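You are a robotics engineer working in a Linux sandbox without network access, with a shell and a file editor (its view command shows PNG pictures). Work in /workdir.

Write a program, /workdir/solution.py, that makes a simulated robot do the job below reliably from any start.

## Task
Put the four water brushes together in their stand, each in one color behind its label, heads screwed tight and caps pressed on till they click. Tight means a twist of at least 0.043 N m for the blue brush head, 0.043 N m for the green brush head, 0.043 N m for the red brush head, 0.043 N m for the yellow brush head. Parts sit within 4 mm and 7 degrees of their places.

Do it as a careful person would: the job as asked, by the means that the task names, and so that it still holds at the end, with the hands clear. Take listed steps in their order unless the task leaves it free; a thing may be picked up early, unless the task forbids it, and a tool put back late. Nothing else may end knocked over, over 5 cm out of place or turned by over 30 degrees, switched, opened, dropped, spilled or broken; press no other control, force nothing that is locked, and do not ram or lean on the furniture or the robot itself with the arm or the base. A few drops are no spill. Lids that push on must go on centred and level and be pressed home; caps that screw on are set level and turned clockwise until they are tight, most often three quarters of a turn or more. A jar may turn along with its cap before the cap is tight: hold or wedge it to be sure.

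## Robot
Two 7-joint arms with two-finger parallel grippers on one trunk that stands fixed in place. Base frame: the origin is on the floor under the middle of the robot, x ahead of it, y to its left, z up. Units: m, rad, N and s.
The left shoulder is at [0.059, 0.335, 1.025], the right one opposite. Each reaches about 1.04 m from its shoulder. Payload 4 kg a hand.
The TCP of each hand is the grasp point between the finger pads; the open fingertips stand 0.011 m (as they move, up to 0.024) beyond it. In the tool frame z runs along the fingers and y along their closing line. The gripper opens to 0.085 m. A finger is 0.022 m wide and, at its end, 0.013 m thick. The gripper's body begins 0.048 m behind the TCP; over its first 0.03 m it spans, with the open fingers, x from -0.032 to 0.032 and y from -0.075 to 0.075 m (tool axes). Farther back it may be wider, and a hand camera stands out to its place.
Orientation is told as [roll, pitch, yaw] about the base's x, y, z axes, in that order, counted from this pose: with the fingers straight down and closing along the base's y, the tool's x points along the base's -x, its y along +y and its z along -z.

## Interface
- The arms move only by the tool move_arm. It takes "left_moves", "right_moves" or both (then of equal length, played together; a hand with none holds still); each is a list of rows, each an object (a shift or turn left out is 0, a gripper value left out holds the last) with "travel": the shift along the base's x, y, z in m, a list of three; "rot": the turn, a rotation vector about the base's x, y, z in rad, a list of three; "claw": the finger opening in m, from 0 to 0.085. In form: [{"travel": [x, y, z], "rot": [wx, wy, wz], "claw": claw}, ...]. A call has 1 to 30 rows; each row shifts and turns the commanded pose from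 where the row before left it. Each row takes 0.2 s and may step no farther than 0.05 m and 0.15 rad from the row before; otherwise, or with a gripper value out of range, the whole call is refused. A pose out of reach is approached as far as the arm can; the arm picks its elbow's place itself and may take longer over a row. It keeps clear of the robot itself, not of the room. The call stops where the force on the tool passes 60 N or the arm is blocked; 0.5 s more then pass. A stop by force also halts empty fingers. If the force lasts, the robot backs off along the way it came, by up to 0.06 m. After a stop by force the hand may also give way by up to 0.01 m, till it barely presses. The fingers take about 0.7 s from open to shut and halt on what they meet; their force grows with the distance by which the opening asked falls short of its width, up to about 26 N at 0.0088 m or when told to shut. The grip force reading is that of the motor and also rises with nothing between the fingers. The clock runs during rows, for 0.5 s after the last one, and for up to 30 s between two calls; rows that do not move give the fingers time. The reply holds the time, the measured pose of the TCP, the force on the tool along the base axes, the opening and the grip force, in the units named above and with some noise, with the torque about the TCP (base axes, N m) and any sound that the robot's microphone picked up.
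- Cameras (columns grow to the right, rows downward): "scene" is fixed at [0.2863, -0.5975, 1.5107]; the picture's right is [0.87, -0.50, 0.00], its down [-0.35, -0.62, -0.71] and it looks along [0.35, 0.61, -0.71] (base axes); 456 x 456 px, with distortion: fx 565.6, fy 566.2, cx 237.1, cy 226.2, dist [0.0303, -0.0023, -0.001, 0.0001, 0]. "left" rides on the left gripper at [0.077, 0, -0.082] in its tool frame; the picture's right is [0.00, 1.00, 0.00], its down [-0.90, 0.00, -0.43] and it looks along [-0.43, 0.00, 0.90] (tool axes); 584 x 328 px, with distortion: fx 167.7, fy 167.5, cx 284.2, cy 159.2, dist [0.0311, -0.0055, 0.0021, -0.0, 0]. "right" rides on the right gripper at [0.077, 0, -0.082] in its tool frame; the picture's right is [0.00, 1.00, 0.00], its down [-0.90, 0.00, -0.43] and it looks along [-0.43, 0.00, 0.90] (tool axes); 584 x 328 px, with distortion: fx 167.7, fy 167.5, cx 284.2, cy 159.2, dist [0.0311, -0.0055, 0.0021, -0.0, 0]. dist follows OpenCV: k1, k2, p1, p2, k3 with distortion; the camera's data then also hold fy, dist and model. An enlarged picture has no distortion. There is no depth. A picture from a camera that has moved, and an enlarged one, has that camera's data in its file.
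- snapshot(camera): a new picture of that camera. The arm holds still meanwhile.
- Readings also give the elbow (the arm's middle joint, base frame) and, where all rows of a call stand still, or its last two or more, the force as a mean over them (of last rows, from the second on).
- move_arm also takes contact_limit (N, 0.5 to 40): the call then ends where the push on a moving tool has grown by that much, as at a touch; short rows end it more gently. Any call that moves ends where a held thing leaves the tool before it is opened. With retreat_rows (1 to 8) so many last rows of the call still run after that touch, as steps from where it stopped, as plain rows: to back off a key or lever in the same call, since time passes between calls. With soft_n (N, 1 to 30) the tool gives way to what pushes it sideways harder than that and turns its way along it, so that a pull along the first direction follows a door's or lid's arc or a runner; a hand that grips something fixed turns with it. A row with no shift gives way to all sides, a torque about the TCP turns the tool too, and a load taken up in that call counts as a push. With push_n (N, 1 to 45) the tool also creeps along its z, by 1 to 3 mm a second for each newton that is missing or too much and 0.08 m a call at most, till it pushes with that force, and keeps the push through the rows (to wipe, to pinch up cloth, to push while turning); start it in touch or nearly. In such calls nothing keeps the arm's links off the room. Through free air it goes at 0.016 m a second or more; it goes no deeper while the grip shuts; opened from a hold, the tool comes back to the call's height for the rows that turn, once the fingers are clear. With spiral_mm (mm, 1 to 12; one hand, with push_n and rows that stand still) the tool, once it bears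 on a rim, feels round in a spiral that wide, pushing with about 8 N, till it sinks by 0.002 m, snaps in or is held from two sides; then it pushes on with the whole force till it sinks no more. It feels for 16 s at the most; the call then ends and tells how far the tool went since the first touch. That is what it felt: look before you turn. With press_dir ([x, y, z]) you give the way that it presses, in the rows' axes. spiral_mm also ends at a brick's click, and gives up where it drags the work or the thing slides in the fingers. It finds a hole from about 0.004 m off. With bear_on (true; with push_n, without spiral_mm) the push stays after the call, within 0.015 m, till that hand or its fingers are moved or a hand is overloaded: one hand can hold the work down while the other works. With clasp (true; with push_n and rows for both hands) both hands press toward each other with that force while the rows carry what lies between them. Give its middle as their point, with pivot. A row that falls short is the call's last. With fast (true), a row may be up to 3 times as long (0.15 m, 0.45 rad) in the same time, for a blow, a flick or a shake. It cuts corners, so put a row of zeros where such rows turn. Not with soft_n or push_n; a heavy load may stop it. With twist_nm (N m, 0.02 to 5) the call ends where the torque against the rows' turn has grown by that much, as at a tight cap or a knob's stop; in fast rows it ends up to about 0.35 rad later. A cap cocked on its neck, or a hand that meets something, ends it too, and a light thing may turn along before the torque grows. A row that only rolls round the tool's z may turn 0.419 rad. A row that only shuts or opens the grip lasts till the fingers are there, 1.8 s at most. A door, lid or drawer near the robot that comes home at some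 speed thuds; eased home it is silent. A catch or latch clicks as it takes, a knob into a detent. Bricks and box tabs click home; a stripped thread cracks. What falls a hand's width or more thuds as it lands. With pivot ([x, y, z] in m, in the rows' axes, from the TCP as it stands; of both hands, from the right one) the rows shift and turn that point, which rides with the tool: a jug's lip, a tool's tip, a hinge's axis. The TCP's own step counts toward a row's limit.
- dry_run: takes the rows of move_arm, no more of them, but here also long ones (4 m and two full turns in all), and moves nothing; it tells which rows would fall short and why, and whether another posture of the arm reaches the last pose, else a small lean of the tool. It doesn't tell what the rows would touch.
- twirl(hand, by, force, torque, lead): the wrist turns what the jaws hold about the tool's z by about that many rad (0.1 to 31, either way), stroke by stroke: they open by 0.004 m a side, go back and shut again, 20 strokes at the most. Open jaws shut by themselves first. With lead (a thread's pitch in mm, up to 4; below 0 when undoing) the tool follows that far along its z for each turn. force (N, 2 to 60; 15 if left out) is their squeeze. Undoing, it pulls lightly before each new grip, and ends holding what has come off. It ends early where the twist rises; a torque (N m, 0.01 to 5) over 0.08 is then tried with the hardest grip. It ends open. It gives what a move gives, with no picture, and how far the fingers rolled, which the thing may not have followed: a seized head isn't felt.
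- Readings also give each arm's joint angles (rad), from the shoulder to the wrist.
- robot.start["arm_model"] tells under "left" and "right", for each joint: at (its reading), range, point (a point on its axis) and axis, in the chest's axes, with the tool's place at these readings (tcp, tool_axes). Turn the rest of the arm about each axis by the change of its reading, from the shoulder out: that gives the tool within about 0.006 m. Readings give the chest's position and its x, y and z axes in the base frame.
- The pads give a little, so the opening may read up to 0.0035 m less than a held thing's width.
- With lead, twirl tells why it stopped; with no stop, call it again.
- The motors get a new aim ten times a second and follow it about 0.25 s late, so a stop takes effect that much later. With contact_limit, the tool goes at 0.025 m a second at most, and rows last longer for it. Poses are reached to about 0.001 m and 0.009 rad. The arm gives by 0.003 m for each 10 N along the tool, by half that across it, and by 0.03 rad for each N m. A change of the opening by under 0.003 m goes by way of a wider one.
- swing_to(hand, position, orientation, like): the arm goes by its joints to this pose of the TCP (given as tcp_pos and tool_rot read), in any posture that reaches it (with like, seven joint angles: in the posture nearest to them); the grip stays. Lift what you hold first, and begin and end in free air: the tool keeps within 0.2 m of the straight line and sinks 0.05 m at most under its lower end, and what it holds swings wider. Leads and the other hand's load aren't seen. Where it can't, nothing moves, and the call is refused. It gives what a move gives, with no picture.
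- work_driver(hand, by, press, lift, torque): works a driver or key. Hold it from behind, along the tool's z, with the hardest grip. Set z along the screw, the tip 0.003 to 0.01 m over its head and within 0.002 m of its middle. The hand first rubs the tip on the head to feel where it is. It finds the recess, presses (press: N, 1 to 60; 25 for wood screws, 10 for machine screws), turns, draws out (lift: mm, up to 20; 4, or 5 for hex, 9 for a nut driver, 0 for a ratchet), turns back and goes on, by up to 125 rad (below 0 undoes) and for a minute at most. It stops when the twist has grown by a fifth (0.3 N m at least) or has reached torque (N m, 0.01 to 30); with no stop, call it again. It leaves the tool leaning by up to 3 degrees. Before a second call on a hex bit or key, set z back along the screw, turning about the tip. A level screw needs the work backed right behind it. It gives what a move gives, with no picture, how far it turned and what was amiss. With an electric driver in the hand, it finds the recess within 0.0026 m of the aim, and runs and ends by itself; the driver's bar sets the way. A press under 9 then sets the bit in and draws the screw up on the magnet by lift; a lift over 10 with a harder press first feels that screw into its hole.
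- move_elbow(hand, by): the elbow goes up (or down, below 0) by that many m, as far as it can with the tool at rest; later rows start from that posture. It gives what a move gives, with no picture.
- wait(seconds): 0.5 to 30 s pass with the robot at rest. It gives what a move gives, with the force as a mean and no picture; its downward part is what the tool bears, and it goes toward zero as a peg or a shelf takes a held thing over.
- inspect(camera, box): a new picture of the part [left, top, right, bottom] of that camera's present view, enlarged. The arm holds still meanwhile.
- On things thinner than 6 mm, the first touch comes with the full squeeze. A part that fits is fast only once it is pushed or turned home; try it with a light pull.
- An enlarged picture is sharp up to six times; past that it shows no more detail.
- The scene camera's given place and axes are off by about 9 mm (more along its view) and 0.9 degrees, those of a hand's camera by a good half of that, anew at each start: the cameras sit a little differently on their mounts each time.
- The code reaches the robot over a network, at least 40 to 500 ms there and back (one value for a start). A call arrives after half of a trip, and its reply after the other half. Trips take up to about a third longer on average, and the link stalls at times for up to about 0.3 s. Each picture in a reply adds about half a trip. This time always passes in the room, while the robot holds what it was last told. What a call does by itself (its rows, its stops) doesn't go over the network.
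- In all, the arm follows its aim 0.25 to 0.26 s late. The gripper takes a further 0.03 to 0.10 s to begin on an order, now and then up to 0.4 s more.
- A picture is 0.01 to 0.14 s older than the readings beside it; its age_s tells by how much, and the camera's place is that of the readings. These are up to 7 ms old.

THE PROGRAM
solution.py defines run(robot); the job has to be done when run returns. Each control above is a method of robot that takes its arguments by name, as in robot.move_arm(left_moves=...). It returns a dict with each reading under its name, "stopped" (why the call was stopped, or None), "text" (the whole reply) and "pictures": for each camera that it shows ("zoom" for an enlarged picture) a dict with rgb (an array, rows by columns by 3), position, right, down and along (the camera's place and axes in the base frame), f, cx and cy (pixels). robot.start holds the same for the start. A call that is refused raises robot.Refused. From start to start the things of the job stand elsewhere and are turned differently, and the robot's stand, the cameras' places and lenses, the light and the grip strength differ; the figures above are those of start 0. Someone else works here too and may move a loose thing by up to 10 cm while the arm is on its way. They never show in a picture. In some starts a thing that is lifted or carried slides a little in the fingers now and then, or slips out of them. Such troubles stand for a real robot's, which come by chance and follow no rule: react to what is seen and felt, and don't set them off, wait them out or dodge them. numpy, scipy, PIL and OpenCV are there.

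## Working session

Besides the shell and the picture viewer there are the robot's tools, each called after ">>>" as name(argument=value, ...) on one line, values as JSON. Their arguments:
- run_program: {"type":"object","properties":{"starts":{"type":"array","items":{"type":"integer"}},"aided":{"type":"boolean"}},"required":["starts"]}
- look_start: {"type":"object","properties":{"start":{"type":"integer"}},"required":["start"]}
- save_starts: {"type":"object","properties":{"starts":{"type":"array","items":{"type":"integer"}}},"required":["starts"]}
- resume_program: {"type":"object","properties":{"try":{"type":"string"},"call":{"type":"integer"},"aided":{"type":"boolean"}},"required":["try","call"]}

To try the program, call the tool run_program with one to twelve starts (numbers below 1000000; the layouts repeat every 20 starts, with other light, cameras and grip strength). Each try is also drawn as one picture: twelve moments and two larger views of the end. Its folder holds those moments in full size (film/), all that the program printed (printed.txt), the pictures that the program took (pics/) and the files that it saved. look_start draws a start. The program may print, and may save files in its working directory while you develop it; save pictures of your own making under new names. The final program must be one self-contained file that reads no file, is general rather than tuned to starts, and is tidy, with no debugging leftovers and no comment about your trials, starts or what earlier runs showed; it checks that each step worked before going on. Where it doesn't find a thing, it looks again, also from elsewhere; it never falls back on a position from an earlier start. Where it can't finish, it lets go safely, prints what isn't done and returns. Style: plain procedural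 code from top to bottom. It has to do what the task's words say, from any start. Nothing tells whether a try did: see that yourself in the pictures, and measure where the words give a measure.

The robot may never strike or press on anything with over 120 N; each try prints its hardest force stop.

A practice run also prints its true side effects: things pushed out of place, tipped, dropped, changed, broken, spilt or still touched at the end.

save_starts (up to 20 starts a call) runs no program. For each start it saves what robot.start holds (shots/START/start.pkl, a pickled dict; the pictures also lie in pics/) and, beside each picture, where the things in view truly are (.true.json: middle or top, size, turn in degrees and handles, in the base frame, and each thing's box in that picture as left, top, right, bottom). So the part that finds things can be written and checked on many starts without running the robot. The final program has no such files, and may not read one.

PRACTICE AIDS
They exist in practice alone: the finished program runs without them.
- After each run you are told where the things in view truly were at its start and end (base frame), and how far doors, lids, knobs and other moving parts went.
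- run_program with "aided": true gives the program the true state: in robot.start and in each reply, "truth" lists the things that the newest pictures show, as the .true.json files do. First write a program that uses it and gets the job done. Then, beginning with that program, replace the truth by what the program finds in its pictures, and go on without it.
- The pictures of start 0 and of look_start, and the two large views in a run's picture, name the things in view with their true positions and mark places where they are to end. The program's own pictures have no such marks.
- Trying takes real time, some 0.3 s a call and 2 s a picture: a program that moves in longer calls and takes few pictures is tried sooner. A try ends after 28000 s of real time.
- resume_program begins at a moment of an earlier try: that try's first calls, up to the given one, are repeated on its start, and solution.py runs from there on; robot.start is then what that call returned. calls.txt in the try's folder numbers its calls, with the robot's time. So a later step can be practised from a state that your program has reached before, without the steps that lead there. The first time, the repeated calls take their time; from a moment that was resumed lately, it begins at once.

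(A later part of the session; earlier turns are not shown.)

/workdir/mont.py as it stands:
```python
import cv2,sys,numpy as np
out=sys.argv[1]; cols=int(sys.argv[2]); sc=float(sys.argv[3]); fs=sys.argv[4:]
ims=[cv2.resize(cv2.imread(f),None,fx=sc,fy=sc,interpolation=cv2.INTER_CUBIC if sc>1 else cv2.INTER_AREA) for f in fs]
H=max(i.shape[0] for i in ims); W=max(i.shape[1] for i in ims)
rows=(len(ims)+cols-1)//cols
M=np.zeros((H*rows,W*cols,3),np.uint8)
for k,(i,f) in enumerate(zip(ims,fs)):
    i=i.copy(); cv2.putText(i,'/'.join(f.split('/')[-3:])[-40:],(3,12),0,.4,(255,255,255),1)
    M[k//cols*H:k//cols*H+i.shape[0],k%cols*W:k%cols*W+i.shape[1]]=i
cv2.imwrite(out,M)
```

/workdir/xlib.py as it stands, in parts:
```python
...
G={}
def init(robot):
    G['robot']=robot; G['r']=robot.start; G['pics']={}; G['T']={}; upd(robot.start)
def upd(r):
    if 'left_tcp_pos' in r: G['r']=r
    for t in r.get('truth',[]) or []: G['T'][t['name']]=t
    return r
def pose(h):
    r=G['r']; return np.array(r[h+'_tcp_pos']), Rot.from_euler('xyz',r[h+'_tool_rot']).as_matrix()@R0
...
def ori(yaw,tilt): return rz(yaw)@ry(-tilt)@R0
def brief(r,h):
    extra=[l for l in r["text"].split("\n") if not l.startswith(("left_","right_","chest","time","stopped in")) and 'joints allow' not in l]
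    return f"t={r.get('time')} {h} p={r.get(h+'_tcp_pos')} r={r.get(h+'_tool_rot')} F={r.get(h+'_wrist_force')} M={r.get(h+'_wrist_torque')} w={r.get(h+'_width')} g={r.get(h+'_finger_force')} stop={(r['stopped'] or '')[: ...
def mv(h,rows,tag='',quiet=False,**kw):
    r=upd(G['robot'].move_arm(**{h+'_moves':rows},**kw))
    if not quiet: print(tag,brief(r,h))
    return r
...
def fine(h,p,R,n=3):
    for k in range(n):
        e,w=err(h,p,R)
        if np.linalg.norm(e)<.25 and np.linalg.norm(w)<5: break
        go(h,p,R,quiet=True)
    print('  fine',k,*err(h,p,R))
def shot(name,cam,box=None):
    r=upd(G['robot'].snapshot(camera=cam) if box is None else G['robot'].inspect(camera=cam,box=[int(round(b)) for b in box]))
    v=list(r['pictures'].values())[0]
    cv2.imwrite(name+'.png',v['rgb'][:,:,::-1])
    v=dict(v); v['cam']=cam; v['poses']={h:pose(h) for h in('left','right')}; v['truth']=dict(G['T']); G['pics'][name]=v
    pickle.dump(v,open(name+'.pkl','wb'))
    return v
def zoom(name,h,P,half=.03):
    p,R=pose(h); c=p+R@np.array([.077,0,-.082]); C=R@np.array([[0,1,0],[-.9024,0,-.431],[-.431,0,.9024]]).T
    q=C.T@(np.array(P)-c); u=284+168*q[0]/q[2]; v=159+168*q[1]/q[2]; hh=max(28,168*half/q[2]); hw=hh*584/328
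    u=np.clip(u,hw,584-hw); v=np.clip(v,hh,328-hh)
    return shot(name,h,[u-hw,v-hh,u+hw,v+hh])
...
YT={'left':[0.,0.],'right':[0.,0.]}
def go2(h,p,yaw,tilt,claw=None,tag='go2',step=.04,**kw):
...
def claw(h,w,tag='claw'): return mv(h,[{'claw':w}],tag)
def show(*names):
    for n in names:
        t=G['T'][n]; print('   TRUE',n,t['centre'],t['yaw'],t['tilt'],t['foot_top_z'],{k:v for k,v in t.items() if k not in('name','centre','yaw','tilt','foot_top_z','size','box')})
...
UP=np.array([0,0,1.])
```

>>> resume_program(try="004_start4", call=58, aided=true)

```text
start 4: the program ran to its end; ended at 187 s after 60 calls; force stops 0; side effects: brushes head blue is still touched; picture: runs/005_start4/film.png
truly, at the start (base frame, m): water brush stand middle [0.567, 0.012, 0.781], turned -86.0 degrees; blue brush barrel middle [0.605, 0.251, 0.782], turned 0.0 degrees; green brush barrel middle [0.497, 0.251, 0.782], turned 0.0 degrees; red brush barrel middle [0.659, 0.361, 0.782], turned 0.0 degrees; yellow brush barrel middle [0.551, 0.361, 0.782], turned 0.0 degrees; blue brush head middle [0.528, -0.27, 0.792], turned -90.0 degrees; blue brush cap middle [0.63, -0.384, 0.789], turned -57.0 degrees; green brush head middle [0.528, -0.39, 0.793], turned -90.0 degrees; green brush cap middle [0.629, -0.258, 0.789], turned -44.0 degrees; red brush head middle [0.528, -0.21, 0.795], turned -90.0 degrees; red brush cap middle [0.618, -0.33, 0.789], turned -90.0 degrees; yellow brush head middle [0.515, -0.334, 0.794], turned 29.0 degrees; yellow brush cap middle [0.618, -0.21, 0.789], turned -90.0 degrees; brush head board middle [0.578, -0.3, 0.771], turned -90.0 degrees; brush barrel board middle [0.578, 0.3, 0.768], turned -90.0 degrees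; water brush leaflet middle [0.822, 0.0, 0.895], turned -90.0 degrees
truly, at the end (base frame, m): water brush stand middle [0.565, 0.014, 0.781], turned -85.0 degrees; blue brush barrel middle [0.565, 0.103, 0.817], turned 91.0 degrees; green brush barrel middle [0.571, 0.044, 0.817], turned 99.0 degrees; red brush barrel middle [0.659, 0.361, 0.782], turned 0.0 degrees; yellow brush barrel middle [0.551, 0.361, 0.782], turned 0.0 degrees; blue brush head middle [0.565, 0.102, 0.883], turned 41.0 degrees; blue brush cap middle [0.63, -0.384, 0.789], turned -57.0 degrees; green brush head middle [0.528, -0.39, 0.793], turned -90.0 degrees; green brush cap middle [0.629, -0.258, 0.789], turned -44.0 degrees; red brush head middle [0.528, -0.21, 0.795], turned -90.0 degrees; red brush cap middle [0.618, -0.33, 0.789], turned -90.0 degrees; yellow brush head middle [0.515, -0.334, 0.794], turned 29.0 degrees; yellow brush cap middle [0.618, -0.21, 0.789], turned -90.0 degrees; brush barrel board middle [0.578, 0.3, 0.768], turned -90.0 degrees; water brush leaflet middle [0.822, 0.0, 0.895], turned -90.0 degrees; brush head board middle [0.578, -0.3, 0.771], turned -90.0 degrees
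truly, parts that move: watercolour set lid turns from 0 (shut) to 184 (open) degrees: -0 at the start, -0 to -0 on the way, -0 at the end
brush barrel [0.565, 0.103, 0.817] 94.0 1 [0.772, 0.862] {}
turn t=166.1 right p=[0.5645, 0.1023, 0.8863] r=[0.009, 0.005, -1.503] F=[0.6, 0.4, 4.0] M=[0.05, -0.06, 0.02] w=0.016 g=30.1 stop= []
t=167.8 right p=[0.5645, 0.1023, 0.8863] r=[0.009, 0.005, -1.503] F=[0.6, 0.6, 3.5] M=[0.05, -0.07, 0.0] w=0.016 g=29.8 stop= []
   TRUE blue brush head [0.565, 0.102, 0.883] -176.0 1 [0.859, 0.908] {}
   TRUE blue brush barrel [0.565, 0.103, 0.817] 93.0 1 [0.772, 0.862] {}
turn t=169.8 right p=[0.5649, 0.1026, 0.8862] r=[0.002, 0.002, -2.004] F=[-0.1, 0.2, 4.2] M=[0.08, -0.05, 0.01] w=0.016 g=29.4 stop= []
t=171.5 right p=[0.5648, 0.1026, 0.8862] r=[0.002, 0.0, -2.004] F=[0.7, 0.9, 3.7] M=[0.1, -0.05, 0.0] w=0.016 g=29.7 stop= []
   TRUE blue brush head [0.565, 0.102, 0.883] 155.0 1 [0.859, 0.908] {}
   TRUE blue brush barrel [0.565, 0.103, 0.817] 92.0 1 [0.772, 0.862] {}
turn t=173.5 right p=[0.5645, 0.1027, 0.8859] r=[0.002, 0.005, -2.504] F=[0.1, 0.9, 4.4] M=[0.05, 0.04, 0.02] w=0.016 g=29.8 stop= []
t=175.2 right p=[0.5645, 0.1026, 0.8859] r=[0.002, 0.005, -2.504] F=[-0.3, 1.0, 3.9] M=[0.07, 0.04, 0.02] w=0.016 g=30.5 stop= []
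   TRUE blue brush head [0.564, 0.102, 0.883] 127.0 1 [0.859, 0.907] {}
   TRUE blue brush barrel [0.565, 0.103, 0.817] 92.0 1 [0.772, 0.862] {}
turn t=177.2 right p=[0.5642, 0.1029, 0.8857] r=[0.0, 0.003, -3.001] F=[-0.4, 1.6, 2.9] M=[0.16, 0.08, 0.0] w=0.016 g=29.6 stop= []
t=178.9 right p=[0.5643, 0.103, 0.8857] r=[0.002, 0.003, -3.001] F=[-0.4, 1.3, 3.6] M=[0.15, 0.04, -0.02] w=0.016 g=30.4 stop= []
   TRUE blue brush head [0.564, 0.103, 0.883] 98.0 1 [0.859, 0.907] {}
   TRUE blue brush barrel [0.565, 0.103, 0.817] 91.0 1 [0.772, 0.862] {}
turn t=180.9 right p=[0.5644, 0.1031, 0.8856] r=[-0.004, 0.003, 2.78] F=[0.3, 2.1, 3.3] M=[0.18, 0.0, 0.0] w=0.016 g=29.5 stop= []
t=182.6 right p=[0.5645, 0.103, 0.8856] r=[-0.004, 0.003, 2.782] F=[0.7, 1.6, 3.0] M=[0.19, 0.0, 0.0] w=0.016 g=29.3 stop= []
   TRUE blue brush head [0.564, 0.103, 0.883] 69.0 1 [0.859, 0.907] {}
   TRUE blue brush barrel [0.565, 0.103, 0.817] 91.0 1 [0.772, 0.862] {}
turn t=184.6 right p=[0.5652, 0.1027, 0.8854] r=[0.0, -0.003, 2.281] F=[0.0, 3.1, 2.3] M=[0.2, -0.07, 0.01] w=0.016 g=29.5 stop= []
t=186.3 right p=[0.5652, 0.1027, 0.8854] r=[0.002, -0.002, 2.281] F=[-0.6, 1.6, 3.3] M=[0.19, -0.06, 0.05] w=0.016 g=29.9 stop= []
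   TRUE blue brush head [0.565, 0.102, 0.883] 41.0 1 [0.859, 0.907] {}
   TRUE blue brush barrel [0.565, 0.103, 0.817] 91.0 1 [0.772, 0.862] {}
```

```bash
cd /workdir/runs/005_start4; cut -c1-260 printed.txt | head -48; python3 /workdir/mont.py /workdir/v/a.png 3 1 neck.png head0.png cap0.png head1.png head2.png head3.png head3r.png head4.png head5_7.png
```

```text
go2 t=116.5 left p=[0.471, 0.1409, 0.9488] r=[0.002, -0.527, -0.177] F=[-0.9, -0.3, -0.8] M=[0.01, -0.03, 0.02] w=0.0853 g=0.1 stop= []
     err [ 1.   0.9 -1.2] [ 1.1089 -3.6514 -1.4641] [0.106, 0.237, -0.534, 2.142, 0.862, 0.44, 1.99]
go2 t=119.7 left p=[0.4864, 0.128, 0.8865] r=[-0.012, -0.967, -0.16] F=[0.6, -0.2, -0.3] M=[0.02, 0.02, 0.03] w=0.0853 g=0.0 stop= ['left hand out of reach, approached as far as the arm can: row 5 (row 5: joint 4 at its end (1 is at the shoulder); short by 0.0
     err [-3.6  3.  11.5] [ 7.0277 80.1448  4.3789] [0.342, 0.658, -0.524, 2.531, 2.402, 1.143, 0.288]
go2 t=124.5 right p=[0.47, -0.2675, 0.8607] r=[-0.003, -0.677, -0.032] F=[0.0, -0.2, 0.7] M=[0.0, 0.0, 0.03] w=0.0853 g=0.2 stop= ['right hand out of reach, approached as far as the arm can: row 15 (row 15: joint 4 at its end (1 is at the shoulder); short by 0
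     err [2.  2.5 2.7] [ -1.9801  21.1671 -33.9028] [-0.099, 0.476, -0.536, 2.525, 2.344, 0.649, 0.504]
go2 t=125.7 right p=[0.4707, -0.2676, 0.8563] r=[0.002, -0.682, -0.03] F=[0.6, 0.6, 0.9] M=[0.01, 0.03, 0.01] w=0.0853 g=0.1 stop= ['right hand out of reach, approached as far as the arm can: row 1 (row 1: joint 4 at its end (1 is at the shoulder); short by 0.
     err [-7.3  2.4 38.3] [  1.7843  16.1073 -28.7262] [-0.272, 0.574, -0.773, 2.531, 2.269, 0.787, 0.62]
go2 t=129.4 right p=[0.5282, -0.2718, 0.8678] r=[0.001, 0.003, 0.003] F=[-0.5, -0.2, -0.5] M=[0.01, 0.01, 0.0] w=0.0348 g=0.1 stop= []
     err [ 0.2 -1.8 -0.2] [0.9955 3.0015 2.9985] [-0.443, 0.803, -0.965, 1.658, 0.73, 1.086, 2.403]
go2 t=130.5 right p=[0.529, -0.2675, 0.8235] r=[0.004, -0.002, 0.002] F=[0.9, -0.1, -0.1] M=[0.02, 0.01, -0.02] w=0.0348 g=0.1 stop= []
     err [ 1.   2.5 -1. ] [ 4.002 -1.996  2.004] [-0.407, 0.862, -0.908, 1.703, 0.796, 0.984, 2.344]
  fine 2 [-0.5 -1.   0. ] [-0.005  5.     2.   ]
go2 t=135.1 right p=[0.5277, -0.2698, 0.7948] r=[-0.004, -0.005, 0.002] F=[-0.5, -0.7, 0.0] M=[-0.01, 0.0, -0.02] w=0.0348 g=0.0 stop= []
     err [-0.3  0.2  0.3] [-3.995 -5.004  1.99 ] [-0.384, 0.899, -0.86, 1.735, 0.848, 0.92, 2.302]
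claw t=136.7 right p=[0.5278, -0.2699, 0.795] r=[-0.004, -0.007, 0.002] F=[0.6, -0.3, -0.1] M=[0.04, -0.05, 0.01] w=0.016 g=30.1 stop= []
go2 t=138.6 right p=[0.5279, -0.2694, 0.9312] r=[0.003, 0.002, 0.002] F=[-0.1, 0.6, -0.1] M=[0.03, 0.03, 0.0] w=0.016 g=29.6 stop= []
     err [-0.1  0.6 -3.3] [2.998 2.003 1.997] [-0.466, 0.719, -1.025, 1.571, 0.639, 1.22, 2.471]
   TRUE blue brush head [0.528, -0.269, 0.929] -90.0 1 [0.904, 0.953] {}
go2 t=141.3 right p=[0.5635, 0.1052, 0.9406] r=[-0.005, -0.004, 0.0] F=[0.6, 0.2, -0.3] M=[-0.02, 0.02, -0.03] w=0.016 g=30.1 stop= []
     err [-1.8  1.9  2.1] [-5.   -4.   -0.01] [0.527, 1.084, -0.827, 0.581, 0.716, 1.635, 2.197]
go2 t=142.4 right p=[0.5673, 0.1039, 0.8921] r=[0.007, 0.002, 0.0] F=[-0.1, -0.2, -0.1] M=[0.01, -0.03, 0.01] w=0.016 g=29.7 stop= []
     err [ 2.   0.6 -1.4] [ 7.     2.    -0.007] [0.485, 1.115, -0.82, 0.696, 0.714, 1.511, 2.168]
  fine 2 [-0.2 -0.8  1.4] [ 7.007   1.9755 -7.007 ]
   TRUE blue brush head [0.565, 0.103, 0.892] -91.0 1 [0.868, 0.916] {}
   TRUE blue brush barrel [0.566, 0.104, 0.817] 92.0 0 [0.772, 0.862] {}
down t=146.9 right p=[0.5654, 0.1024, 0.8925] r=[0.007, 0.002, -0.007] F=[-0.4, -0.1, -0.1] M=[0.02, -0.06, 0.03] w=0.016 g=29.7 stop= []
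down t=148.0 right p=[0.5653, 0.1024, 0.8907] r=[0.005, 0.002, -0.007] F=[-0.3, 0.5, -0.4] M=[-0.02, 0.0, 0.0] w=0.016 g=29.7 stop= []
down t=149.1 right p=[0.5653, 0.1023, 0.8896] r=[0.007, 0.002, -0.007] F=[-0.8, 0.3, -0.1] M=[0.01, -0.01, -0.01] w=0.016 g=30.3 stop= []
down t=150.2 right p=[0.5652, 0.103, 0.8869] r=[0.009, 0.002, -0.007] F=[0.0, 0.3, 0.5] M=[0.06, -0.02, -0.04] w=0.016 g=29.5 stop= []
down t=151.2 right p=[0.5649, 0.1029, 0.8869] r=[0.01, -0.002, -0.007] F=[1.2, 1.5, 3.0] M=[0.12, -0.05, -0.02] w=0.016 g=29.1 stop= []
down t=152.3 right p=[0.5649, 0.1029, 0.8868] r=[0.008, -0.002, -0.007] F=[0.6, 0.3, 5.8] M=[0.03, -0.04, 0.0] w=0.016 g=29.9 stop= []
down t=153.4 right p=[0.5654, 0.1032, 0.8867] r=[0.008, 0.0, -0.009] F=[-0.6, -0.3, 8.1] M=[-0.04, 0.05, 0.03] w=0.016 g=30.0 stop= []
down t=154.5 right p=[0.5652, 0.1031, 0.8867] r=[0.01, -0.002, -0.009] F=[0.0, -0.8, 9.5] M=[-0.03, 0.03, 0.02] w=0.016 g=29.7 stop= []
down t=155.6 right p=[0.5652, 0.1032, 0.8866] r=[0.01, -0.003, -0.009] F=[-0.4, -1.2, 11.7] M=[-0.06, 0.06, -0.02] w=0.016 g=29.2 stop= []
down t=156.7 right p=[0.5657, 0.1029, 0.8865] r=[0.012, -0.005, -0.009] F=[-0.3, -0.1, 14.2] M=[-0.05, -0.03, 0.0] w=0.016 g=30.3 stop= []
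   TRUE blue brush head [0.566, 0.103, 0.884] -90.0 0 [0.86, 0.908] {}
   TRUE blue brush barrel [0.566, 0.103, 0.817] 95.0 0 [0.772, 0.862] {}
turn t=158.7 right p=[0.5649, 0.1023, 0.8867] r=[0.016, -0.001, -0.504] F=[1.8, 0.3, 2.6] M=[0.08, -0.14, -0.03] w=0.016 g=29.8 stop= []
t=160.4 right p=[0.5648, 0.1023, 0.8867] r=[0.016, -0.001, -0.504] F=[1.6, 1.4, 3.2] M=[0.11, -0.08, 0.02] w=0.016 g=30.2 stop= []
   TRUE blue brush head [0.565, 0.102, 0.884] -119.0 1 [0.86, 0.908] {}
   TRUE blue brush barrel [0.565, 0.103, 0.817] 94.0 1 [0.772, 0.862] {}
turn t=162.4 right p=[0.565, 0.1026, 0.8865] r=[0.007, 0.002, -1.002] F=[0.3, 1.7, 3.0] M=[0.08, -0.02, -0.03] w=0.016 g=29.1 stop= []
t=164.1 right p=[0.565, 0.1026, 0.8865] r=[0.007, 0.002, -1.002] F=[0.9, 1.3, 3.0] M=[0.11, 0.01, -0.03] w=0.016 g=29.7 stop= []
   TRUE blue brush head [0.565, 0.102, 0.884] -147.0 1 [0.86, 0.908] {}
   TRUE blue brush barrel [0.565, 0.103, 0.817] 94.0 1 [0.772, 0.862] {}
turn t=166.1 right p=[0.5645, 0.1023, 0.8863] r=[0.009, 0.005, -1.503] F=[0.6, 0.4, 4.0] M=[0.05, -0.06, 0.02] w=0.016 g=30.1 stop= []
t=167.8 right p=[0.5645, 0.1023, 0.8863] r=[0.009, 0.005, -1.503] F=[0.6, 0.6, 3.5] M=[0.05, -0.07, 0.0] w=0.016 g=29.8 stop= []
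```

View /workdir/v/a.png

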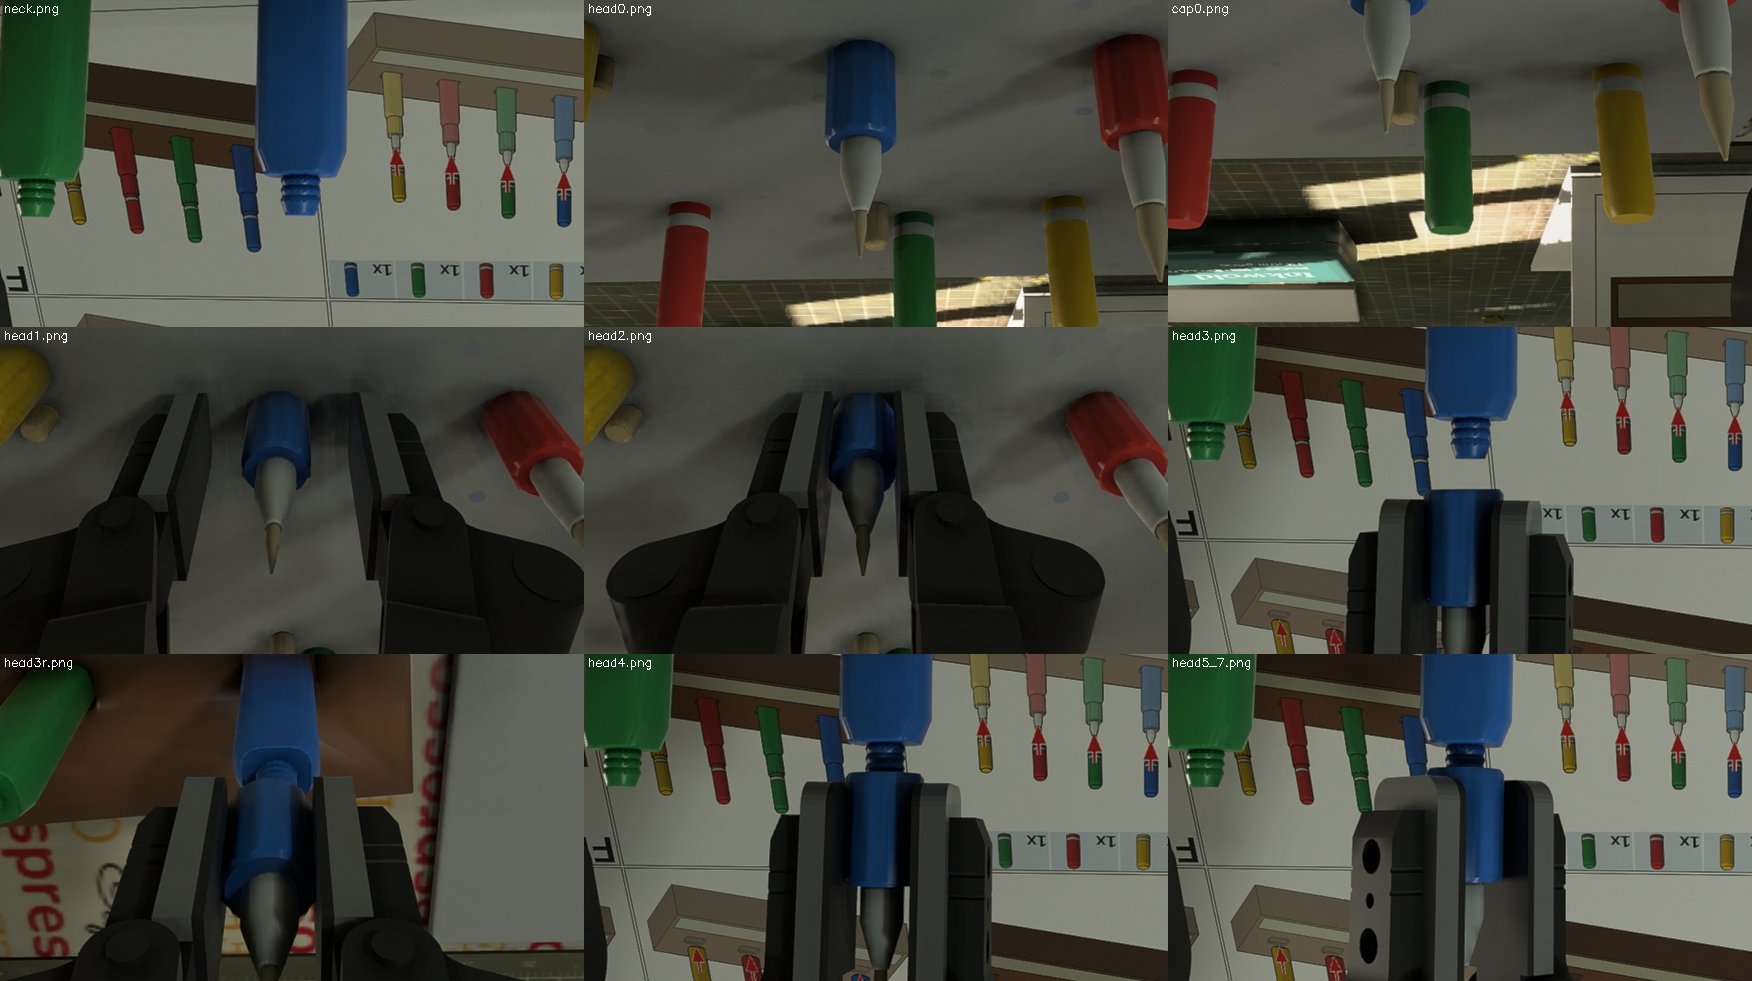

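```bash
cd /workdir; tail -2 runs/005_start4/calls.txt
cat > e.py <<'EOF'
def run(robot):
    init(robot)
    YT['left']=[-10,56]; YT['right']=[-229,0]
    col='blue'; N=np.array([.5653,.1033,.862])
    for k in range(6):
        r=upd(robot.twirl(hand='right',by=4,force=12,torque=.06,lead=2)); print(brief(r,'right'),r['right_joint angles'])
        zoom(f'tw_{k}','left',N+.005*UP,.03); show(col+' brush head',col+' brush barrel','water brush stand')
        if r['stopped'] or 'twist' in r['text']: break
    print(r['text'])
EOF
cat xlib.py e.py > solution.py
```

```text
117 186.3 s wait
118 186.5 s inspect
```

>>> resume_program(try="005_start4", call=118, aided=true)

```text
start 4: the program ran to its end; ended at 279 s after 8 calls; force stops 0; side effects: none; picture: runs/006_start4/film.png
truly, at the start (base frame, m): water brush stand middle [0.567, 0.012, 0.781], turned -86.0 degrees; blue brush barrel middle [0.605, 0.251, 0.782], turned 0.0 degrees; green brush barrel middle [0.497, 0.251, 0.782], turned 0.0 degrees; red brush barrel middle [0.659, 0.361, 0.782], turned 0.0 degrees; yellow brush barrel middle [0.551, 0.361, 0.782], turned 0.0 degrees; blue brush head middle [0.528, -0.27, 0.792], turned -90.0 degrees; blue brush cap middle [0.63, -0.384, 0.789], turned -57.0 degrees; green brush head middle [0.528, -0.39, 0.793], turned -90.0 degrees; green brush cap middle [0.629, -0.258, 0.789], turned -44.0 degrees; red brush head middle [0.528, -0.21, 0.795], turned -90.0 degrees; red brush cap middle [0.618, -0.33, 0.789], turned -90.0 degrees; yellow brush head middle [0.515, -0.334, 0.794], turned 29.0 degrees; yellow brush cap middle [0.618, -0.21, 0.789], turned -90.0 degrees; brush head board middle [0.578, -0.3, 0.771], turned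 -90.0 degrees; brush barrel board middle [0.578, 0.3, 0.768], turned -90.0 degrees; water brush leaflet middle [0.822, 0.0, 0.895], turned -90.0 degrees
truly, at the end (base frame, m): water brush stand middle [0.565, 0.014, 0.781], turned -85.0 degrees; blue brush barrel middle [0.566, 0.104, 0.817], turned 89.0 degrees; green brush barrel middle [0.571, 0.044, 0.817], turned 99.0 degrees; red brush barrel middle [0.659, 0.361, 0.782], turned 0.0 degrees; yellow brush barrel middle [0.551, 0.361, 0.782], turned 0.0 degrees; blue brush head middle [0.566, 0.104, 0.878], turned -97.0 degrees; blue brush cap middle [0.63, -0.384, 0.789], turned -57.0 degrees; green brush cap middle [0.629, -0.258, 0.789], turned -44.0 degrees; red brush head middle [0.528, -0.21, 0.795], turned -90.0 degrees; red brush cap middle [0.618, -0.33, 0.789], turned -90.0 degrees; yellow brush head middle [0.515, -0.334, 0.794], turned 29.0 degrees; yellow brush cap middle [0.618, -0.21, 0.789], turned -90.0 degrees; brush barrel board middle [0.578, 0.3, 0.768], turned -90.0 degrees; water brush leaflet middle [0.822, 0.0, 0.895], turned -90.0 degrees; black paint tube middle [0.966, 0.103, 0.766], turned -84.0 degrees; brush head board middle [0.578, -0.3, 0.771], turned -90.0 degrees
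truly, parts that move: watercolour set lid turns from 0 (shut) to 184 (open) degrees: -0 at the start, -0 to -0 on the way, -0 at the end
.104, 0.882] 176.0 0 [0.858, 0.906] {}
   TRUE blue brush barrel [0.566, 0.104, 0.817] 90.0 0 [0.772, 0.862] {}
   TRUE water brush stand [0.565, 0.014, 0.781] -85.0 0 [0.76, 0.802] {}
t=232.3 right p=[0.5656, 0.104, 0.8846] r=[-0.009, 0.002, -2.55] F=[-0.2, 0.9, -0.8] M=[-0.04, 0.01, -0.03] w=0.0248 g=0.0 stop= ['fingers rolled: 3.997', 'strokes: 3'] [0.656, 1.016, -0.148, 0.735, 0.119, 1.395, -0.162]
   TRUE blue brush head [0.566, 0.104, 0.88] -50.0 0 [0.856, 0.904] {}
   TRUE blue brush barrel [0.566, 0.104, 0.817] 89.0 0 [0.772, 0.862] {}
   TRUE water brush stand [0.565, 0.014, 0.781] -85.0 0 [0.76, 0.802] {}
t=251.8 right p=[0.5661, 0.1036, 0.8847] r=[-0.01, -0.002, 2.895] F=[-0.1, 0.6, -0.3] M=[0.03, -0.03, -0.02] w=0.0248 g=0.1 stop= ['fingers rolled: 3.997', 'strokes: 3'] [0.71, 1.004, 0.026, 0.747, -0.03, 1.384, -0.939]
   TRUE blue brush head [0.566, 0.104, 0.879] 83.0 0 [0.855, 0.903] {}
   TRUE blue brush barrel [0.566, 0.104, 0.817] 89.0 0 [0.772, 0.862] {}
   TRUE water brush stand [0.565, 0.014, 0.781] -85.0 0 [0.76, 0.802] {}
t=278.2 right p=[0.5657, 0.1032, 0.8842] r=[-0.01, 0.004, -2.38] F=[-0.5, 0.1, -0.1] M=[-0.03, 0.0, 0.0] w=0.0248 g=0.0 stop=the twist at the wrist rose to the torque asked for ['fingers rolled: 2.967', 'strokes: 4', 'stopped: the twist at the wrist rose to the torque asked for'] [0.654, 1.014, -0.15, 0.74, 0.119, 1.391, 0.005]
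   TRUE blue brush head [0.566, 0.104, 0.878] -97.0 0 [0.854, 0.902] {}
   TRUE blue brush barrel [0.566, 0.104, 0.817] 89.0 0 [0.772, 0.862] {}
   TRUE water brush stand [0.565, 0.014, 0.781] -85.0 0 [0.76, 0.802] {}
time: 278.2
left_tcp_pos: [0.4865, 0.1277, 0.8865]
left_tool_rot: [-0.007, -0.968, -0.166]
left_wrist_force: [0.0, -0.4, -0.1]
left_mean force: [0.01, -0.07, 0.05]
left_wrist_torque: [0.01, 0.01, 0.01]
left_width: 0.0853
left_finger_force: 0.1
left_joint angles: [0.344, 0.661, -0.525, 2.531, 2.398, 1.148, 0.29]
left_elbow: [0.3045, 0.2488, 1.3592]
right_tcp_pos: [0.5657, 0.1032, 0.8842]
right_tool_rot: [-0.01, 0.004, -2.38]
right_wrist_force: [-0.5, 0.1, -0.1]
right_mean force: [-0.14, 0.1, -0.12]
right_wrist_torque: [-0.03, 0.0, 0.0]
right_width: 0.0248
right_finger_force: 0.0
right_joint angles: [0.654, 1.014, -0.15, 0.74, 0.119, 1.391, 0.005]
right_elbow: [0.346, -0.1193, 1.2476]
chest position: [0.0001, -0.0001, 1.0247]
chest axes: [[1.0, 0.0, 0.0], [0.0, 1.0, 0.0], [0.0, 0.0, 1.0]]
fingers rolled: 2.967
strokes: 4
stopped: the twist at the wrist rose to the torque asked for
```

```bash
cd /workdir; tail -3 runs/006_start4/calls.txt
cat >> xlib.py <<'EOF'
def meanM(h,n=6):
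    M=[]; F=[]
    for k in range(n):
        r=upd(G['robot'].wait(seconds=.5)); M.append(r[h+'_wrist_torque']); F.append(r[h+'_mean force'])
    return np.mean(M,0),np.mean(F,0)
EOF
cat > e.py <<'EOF'
def run(robot):
    init(robot)
    col='blue'; N=np.array([.5653,.1033,.862])
    print(meanM('right',20))
    claw('right',0)
    print(meanM('right',10))
    for k in range(30):
        a=.03 if k<16 else .08
        r=mv('right',[{'rot':[0,0,-a]}],'turn')
        print('   ',*meanM('right',8))
        shot('x','left',[250,100,350,156]); T=G['T']; print('      head',T['blue brush head']['yaw'],T['blue brush head']['foot_top_z'],'barrel',T['blue brush barrel']['yaw'],'stand',T['water brush stand']['yaw'])
EOF
cat xlib.py e.py > solution.py
```

```text
124 252.0 s inspect
125 278.2 s twirl
126 278.4 s inspect
```

>>> resume_program(try="006_start4", call=126, aided=true)

```text
start 4: the program ran to its end; ended at 640 s after 331 calls; force stops 0; side effects: brushes head blue is still touched; picture: runs/007_start4/film.png
truly, at the start (base frame, m): water brush stand middle [0.567, 0.012, 0.781], turned -86.0 degrees; blue brush barrel middle [0.605, 0.251, 0.782], turned 0.0 degrees; green brush barrel middle [0.497, 0.251, 0.782], turned 0.0 degrees; red brush barrel middle [0.659, 0.361, 0.782], turned 0.0 degrees; yellow brush barrel middle [0.551, 0.361, 0.782], turned 0.0 degrees; blue brush head middle [0.528, -0.27, 0.792], turned -90.0 degrees; blue brush cap middle [0.63, -0.384, 0.789], turned -57.0 degrees; green brush head middle [0.528, -0.39, 0.793], turned -90.0 degrees; green brush cap middle [0.629, -0.258, 0.789], turned -44.0 degrees; red brush head middle [0.528, -0.21, 0.795], turned -90.0 degrees; red brush cap middle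 [0.618, -0.33, 0.789], turned -90.0 degrees; yellow brush head middle [0.515, -0.334, 0.794], turned 29.0 degrees; yellow brush cap middle [0.618, -0.21, 0.789], turned -90.0 degrees; brush head board middle [0.578, -0.3, 0.771], turned -90.0 degrees; brush barrel board middle [0.578, 0.3, 0.768], turned -90.0 degrees; water brush leaflet middle [0.822, 0.0, 0.895], turned -90.0 degrees
truly, at the end (base frame, m): water brush stand middle [0.565, 0.014, 0.781], turned -86.0 degrees; blue brush barrel middle [0.566, 0.103, 0.817], turned 81.0 degrees; green brush barrel middle [0.571, 0.044, 0.817], turned 99.0 degrees; red brush barrel middle [0.659, 0.361, 0.782], turned 0.0 degrees; yellow brush barrel middle [0.551, 0.361, 0.782], turned 0.0 degrees; blue brush head middle [0.566, 0.102, 0.878], turned -104.0 degrees; blue brush cap middle [0.63, -0.384, 0.789], turned -57.0 degrees; green brush cap middle [0.629, -0.258, 0.789], turned -44.0 degrees; red brush head middle [0.528, -0.21, 0.795], turned -90.0 degrees; red brush cap middle [0.618, -0.33, 0.789], turned -90.0 degrees; yellow brush cap middle [0.618, -0.21, 0.789], turned -90.0 degrees; brush barrel board middle [0.578, 0.3, 0.768], turned -90.0 degrees; water brush leaflet middle [0.822, 0.0, 0.895], turned -90.0 degrees; black paint tube middle [0.966, 0.103, 0.766], turned -84.0 degrees; brush head board middle [0.578, -0.3, 0.771], turned -90.0 degrees
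el 81.0 stand -85.0
turn t=533.5 right p=[0.5651, 0.1035, 0.8826] r=[-0.007, -0.004, 2.97] F=[0.1, 1.2, -0.2] M=[0.03, -0.02, 0.18] w=0.0157 g=29.9 stop= []
    [ 0.0075 -0.0263  0.1912] [0.4588 0.14   0.0563]
      head -104.0 [0.854, 0.902] barrel 81.0 stand -85.0
turn t=544.3 right p=[0.5649, 0.1036, 0.8826] r=[-0.007, -0.005, 2.889] F=[1.3, 0.0, -0.4] M=[0.05, -0.04, 0.18] w=0.0157 g=29.3 stop= []
    [-0.005  0.005  0.165] [-0.2875  0.0213  0.0613]
      head -104.0 [0.854, 0.902] barrel 82.0 stand -85.0
turn t=555.0 right p=[0.5646, 0.1037, 0.8826] r=[-0.009, -0.005, 2.808] F=[-0.8, -0.1, 1.1] M=[-0.02, -0.04, 0.12] w=0.0157 g=30.3 stop= []
    [0.0025 0.015  0.1162] [-0.405   0.075   0.0025]
      head -103.0 [0.854, 0.902] barrel 83.0 stand -85.0
turn t=565.8 right p=[0.5643, 0.1037, 0.8827] r=[-0.009, -0.005, 2.73] F=[-0.5, 0.8, 0.3] M=[0.01, 0.0, 0.12] w=0.0157 g=29.5 stop= []
    [0.0175 0.0138 0.0763] [-0.5475  0.2525  0.0462]
      head -102.0 [0.854, 0.902] barrel 84.0 stand -85.0
turn t=576.5 right p=[0.5647, 0.1034, 0.8827] r=[-0.011, -0.005, 2.647] F=[-0.5, 1.0, -0.8] M=[0.02, 0.01, 0.08] w=0.0153 g=29.6 stop= []
    [-0.0163 -0.0175  0.09  ] [ 0.29   -0.05   -0.0513]
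      head -102.0 [0.854, 0.902] barrel 83.0 stand -85.0
turn t=587.3 right p=[0.5644, 0.1038, 0.8827] r=[-0.01, -0.007, 2.569] F=[0.1, -0.5, 0.4] M=[-0.01, 0.0, 0.1] w=0.0157 g=29.7 stop= []
    [0.01   0.0063 0.1075] [-0.015   0.14   -0.1037]
      head -103.0 [0.854, 0.902] barrel 83.0 stand -85.0
turn t=598.1 right p=[0.5649, 0.1032, 0.8827] r=[-0.012, -0.01, 2.494] F=[-0.3, 1.1, -0.2] M=[0.08, -0.02, 0.27] w=0.0157 g=30.1 stop= []
    [0.08   0.0063 0.2237] [-0.6187  1.1263  0.0213]
      head -105.0 [0.854, 0.902] barrel 81.0 stand -86.0
turn t=608.8 right p=[0.5649, 0.1035, 0.8828] r=[-0.011, -0.002, 2.414] F=[0.8, -1.8, 1.0] M=[-0.02, -0.02, 0.27] w=0.0157 g=29.6 stop= []
    [-0.0488 -0.0212  0.255 ] [ 1.3525 -0.365  -0.0625]
      head -105.0 [0.854, 0.902] barrel 81.0 stand -86.0
turn t=619.5 right p=[0.5647, 0.1042, 0.8826] r=[-0.012, -0.005, 2.335] F=[-0.3, 0.5, -0.2] M=[0.02, 0.0, 0.23] w=0.0157 g=29.8 stop= []
    [0.0088 0.01   0.2287] [-0.0075  0.1975  0.0163]
      head -105.0 [0.854, 0.902] barrel 81.0 stand -86.0
turn t=630.3 right p=[0.5649, 0.1034, 0.8827] r=[-0.016, -0.007, 2.254] F=[1.0, 1.8, 0.2] M=[0.09, -0.08, 0.25] w=0.0157 g=29.7 stop= []
    [ 0.0163 -0.0275  0.2137] [0.665  0.6537 0.0612]
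      head -104.0 [0.854, 0.902] barrel 81.0 stand -86.0
```

```bash
cd /workdir; cut -c1-200 runs/007_start4/printed.txt | sed 's/p=.* r=/r=/; s/F=.* w=/w=/' | paste - - - | cut -c1-250
```

```text
(array([ 0.    , -0.001 ,  0.0015]), array([ 0.057 , -0.0045, -0.033 ]))	claw t=303.6 right r=[-0.012, -0.007, -2.438] w=0.0162 g=28.9 stop= []	(array([ 0.003,  0.005, -0.009]), array([-0.068, -0.005,  0.044]))
turn t=316.4 right r=[-0.01, -0.007, -2.464] w=0.0162 g=30.0 stop= []	    [0.0025 0.0063 0.035 ] [ 0.0275 -0.035  -0.0363]	      head -97.0 [0.854, 0.902] barrel 87.0 stand -85.0
turn t=327.4 right r=[-0.011, -0.007, -2.496] w=0.0162 g=29.9 stop= []	    [ 0.0013 -0.0075  0.0312] [ 0.0638 -0.0775 -0.1462]	      head -98.0 [0.854, 0.902] barrel 86.0 stand -85.0
turn t=338.9 right r=[-0.01, -0.007, -2.522] w=0.0162 g=30.2 stop= []	    [-0.0087 -0.0262  0.0462] [ 0.03   -0.0862  0.0163]	      head -100.0 [0.855, 0.903] barrel 84.0 stand -85.0
turn t=349.7 right r=[-0.011, -0.003, -2.55] w=0.0162 g=29.9 stop= []	    [ 0.0062 -0.0212  0.07  ] [1.0362 0.2162 0.0762]	      head -102.0 [0.855, 0.903] barrel 84.0 stand -85.0
turn t=361.2 right r=[-0.01, -0.003, -2.583] w=0.0162 g=29.8 stop= []	    [-0.0088 -0.0138  0.1375] [ 0.39    0.1212 -0.085 ]	      head -103.0 [0.855, 0.903] barrel 83.0 stand -85.0
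turn t=371.9 right r=[-0.01, -0.002, -2.613] w=0.0162 g=29.0 stop= []	    [ 0.0012 -0.0075  0.1638] [0.065  0.     0.8887]	      head -103.0 [0.854, 0.902] barrel 82.0 stand -85.0
turn t=382.6 right r=[-0.011, 0.0, -2.644] w=0.0162 g=29.9 stop= []	    [ 0.0163 -0.0575  0.1525] [ 1.5787  0.275  -0.0112]	      head -103.0 [0.854, 0.902] barrel 82.0 stand -85.0
turn t=393.4 right r=[-0.005, -0.005, -2.67] w=0.0162 g=29.6 stop= []	    [-0.0475 -0.0575  0.1325] [ 1.6175 -0.6     2.475 ]	      head -103.0 [0.854, 0.902] barrel 83.0 stand -85.0
turn t=404.2 right r=[-0.005, -0.005, -2.704] w=0.0162 g=29.9 stop= []	    [-0.0125  0.005   0.1363] [ 0.01   -0.075   0.2512]	      head -103.0 [0.854, 0.902] barrel 83.0 stand -85.0
turn t=414.9 right r=[-0.005, -0.005, -2.73] w=0.0156 g=29.1 stop= []	    [-0.0063  0.005   0.1313] [ 0.17   -0.0163 -0.005 ]	      head -103.0 [0.854, 0.902] barrel 83.0 stand -85.0
turn t=425.7 right r=[-0.006, -0.004, -2.765] w=0.0156 g=29.6 stop= []	    [-0.0188 -0.0112  0.1212] [ 0.03   -0.1088  0.0013]	      head -103.0 [0.854, 0.902] barrel 83.0 stand -85.0
turn t=436.6 right r=[-0.009, -0.004, -2.791] w=0.0156 g=29.9 stop= []	    [ 0.0013 -0.0362  0.1087] [ 0.1925 -0.0163  2.4525]	      head -102.0 [0.854, 0.902] barrel 83.0 stand -85.0
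turn t=447.3 right r=[-0.007, -0.005, -2.827] w=0.0156 g=29.8 stop= []	    [-0.0413  0.015   0.0988] [-1.1088 -0.6913  2.6737]	      head -102.0 [0.854, 0.902] barrel 84.0 stand -85.0
turn t=458.1 right r=[-0.005, -0.004, -2.852] w=0.0156 g=29.7 stop= []	    [-0.03   -0.0338  0.0788] [-0.2312 -0.4562  2.4975]	      head -102.0 [0.854, 0.902] barrel 84.0 stand -85.0
turn t=468.8 right r=[-0.007, -0.002, -2.885] w=0.0156 g=29.6 stop= []	    [-0.0488 -0.0275  0.05  ] [ 0.0212 -0.5075  2.5762]	      head -101.0 [0.854, 0.902] barrel 84.0 stand -85.0
turn t=479.6 right r=[-0.009, -0.009, -2.913] w=0.0156 g=30.2 stop= []	    [-0.1575  0.0025  0.0825] [-1.6738 -1.8025  0.4638]	      head -102.0 [0.854, 0.902] barrel 84.0 stand -85.0
turn t=490.3 right r=[-0.007, -0.005, -2.992] w=0.0156 g=29.6 stop= []	    [-0.02   -0.0375  0.15  ] [-0.7075 -0.27   -0.0025]	      head -104.0 [0.854, 0.902] barrel 82.0 stand -85.0
turn t=501.2 right r=[-0.007, -0.005, -3.07] w=0.0152 g=29.5 stop= []	    [-0.    -0.025  0.24 ] [ 0.4737 -0.04   -0.06  ]	      head -105.0 [0.854, 0.902] barrel 81.0 stand -85.0
turn t=512.0 right r=[-0.007, -0.005, 3.133] w=0.0158 g=30.5 stop= []	    [-0.0212 -0.0063  0.25  ] [-0.135  -0.1613 -0.0675]	      head -105.0 [0.854, 0.902] barrel 81.0 stand -85.0
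turn t=522.7 right r=[-0.005, -0.005, 3.053] w=0.0158 g=29.6 stop= []	    [-0.015  -0.0088  0.25  ] [ 0.1588  0.0262 -0.1237]	      head -105.0 [0.854, 0.902] barrel 81.0 stand -85.0
turn t=533.5 right r=[-0.007, -0.004, 2.97] w=0.0157 g=29.9 stop= []	    [ 0.0075 -0.0263  0.1912] [0.4588 0.14   0.0563]	      head -104.0 [0.854, 0.902] barrel 81.0 stand -85.0
turn t=544.3 right r=[-0.007, -0.005, 2.889] w=0.0157 g=29.3 stop= []	    [-0.005  0.005  0.165] [-0.2875  0.0213  0.0613]	      head -104.0 [0.854, 0.902] barrel 82.0 stand -85.0
turn t=555.0 right r=[-0.009, -0.005, 2.808] w=0.0157 g=30.3 stop= []	    [0.0025 0.015  0.1162] [-0.405   0.075   0.0025]	      head -103.0 [0.854, 0.902] barrel 83.0 stand -85.0
turn t=565.8 right r=[-0.009, -0.005, 2.73] w=0.0157 g=29.5 stop= []	    [0.0175 0.0138 0.0763] [-0.5475  0.2525  0.0462]	      head -102.0 [0.854, 0.902] barrel 84.0 stand -85.0
turn t=576.5 right r=[-0.011, -0.005, 2.647] w=0.0153 g=29.6 stop= []	    [-0.0163 -0.0175  0.09  ] [ 0.29   -0.05   -0.0513]	      head -102.0 [0.854, 0.902] barrel 83.0 stand -85.0
turn t=587.3 right r=[-0.01, -0.007, 2.569] w=0.0157 g=29.7 stop= []	    [0.01   0.0063 0.1075] [-0.015   0.14   -0.1037]	      head -103.0 [0.854, 0.902] barrel 83.0 stand -85.0
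turn t=598.1 right r=[-0.012, -0.01, 2.494] w=0.0157 g=30.1 stop= []	    [0.08   0.0063 0.2237] [-0.6187  1.1263  0.0213]	      head -105.0 [0.854, 0.902] barrel 81.0 stand -86.0
turn t=608.8 right r=[-0.011, -0.002, 2.414] w=0.0157 g=29.6 stop= []	    [-0.0488 -0.0212  0.255 ] [ 1.3525 -0.365  -0.0625]	      head -105.0 [0.854, 0.902] barrel 81.0 stand -86.0
turn t=619.5 right r=[-0.012, -0.005, 2.335] w=0.0157 g=29.8 stop= []	    [0.0088 0.01   0.2287] [-0.0075  0.1975  0.0163]	      head -105.0 [0.854, 0.902] barrel 81.0 stand -86.0
turn t=630.3 right r=[-0.016, -0.007, 2.254] w=0.0157 g=29.7 stop= []	    [ 0.0163 -0.0275  0.2137] [0.665  0.6537 0.0612]	      head -104.0 [0.854, 0.902] barrel 81.0 stand -86.0
```

```bash
cd /workdir
cat > e.py <<'EOF'
def run(robot):
    init(robot)
    YT['left']=[-10,56]; YT['right']=[-136,0]
    col='blue'; N=np.array([.566,.1037,.862])
    go2('right',pose('right')[0]+.08*UP,-136,0,claw=.035)
    zoom('c0','left',N+.015*UP,.035)
    C=np.array([.63,-.384,.768])
    go2('right',C+.16*UP,-60,0)
    p=C+.0435*UP
    go2('right',p+.04*UP,-60,0); fine('right',p+.04*UP,ori(-60,0))
    go2('right',p,-60,0,step=.01,contact_limit=6)
    claw('right',0)
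    zoom('c1','right',C+.02*UP,.035)
    go2('right',p+.16*UP,-30,0); show(col+' brush cap')
    go2('right',N+[0,0,.0435+.07],0,0)
    p=N+[0,0,.0435+.045]
    go2('right',p,0,0); fine('right',p,ori(0,0))
    zoom('c2','left',N+.035*UP,.035); zoom('c2r','right',N+.04*UP,.035); show(col+' brush cap',col+' brush head')
    r=mv('right',[{'travel':[0,0,-.004]}]*5,'down',contact_limit=4)
    for k in range(16):
        r=mv('right',[{'travel':[0,0,-.0007]}]*2+[{},{}],'down')
        if k%2==0: zoom(f'c3_{k}','left',N+.025*UP,.035); show(col+' brush cap')
        if r['right_wrist_force'][2]>35: break
    zoom('c4','left',N+.025*UP,.035); show(col+' brush cap',col+' brush head',col+' brush barrel')
    for k in range(6):
        r=mv('right',[{'travel':[0,0,.002]}]*2+[{},{}],'up')
        zoom('c5','left',N+.025*UP,.035); show(col+' brush cap',col+' brush head',col+' brush barrel')
EOF
cat xlib.py e.py > solution.py
```

```text
(no output)
```

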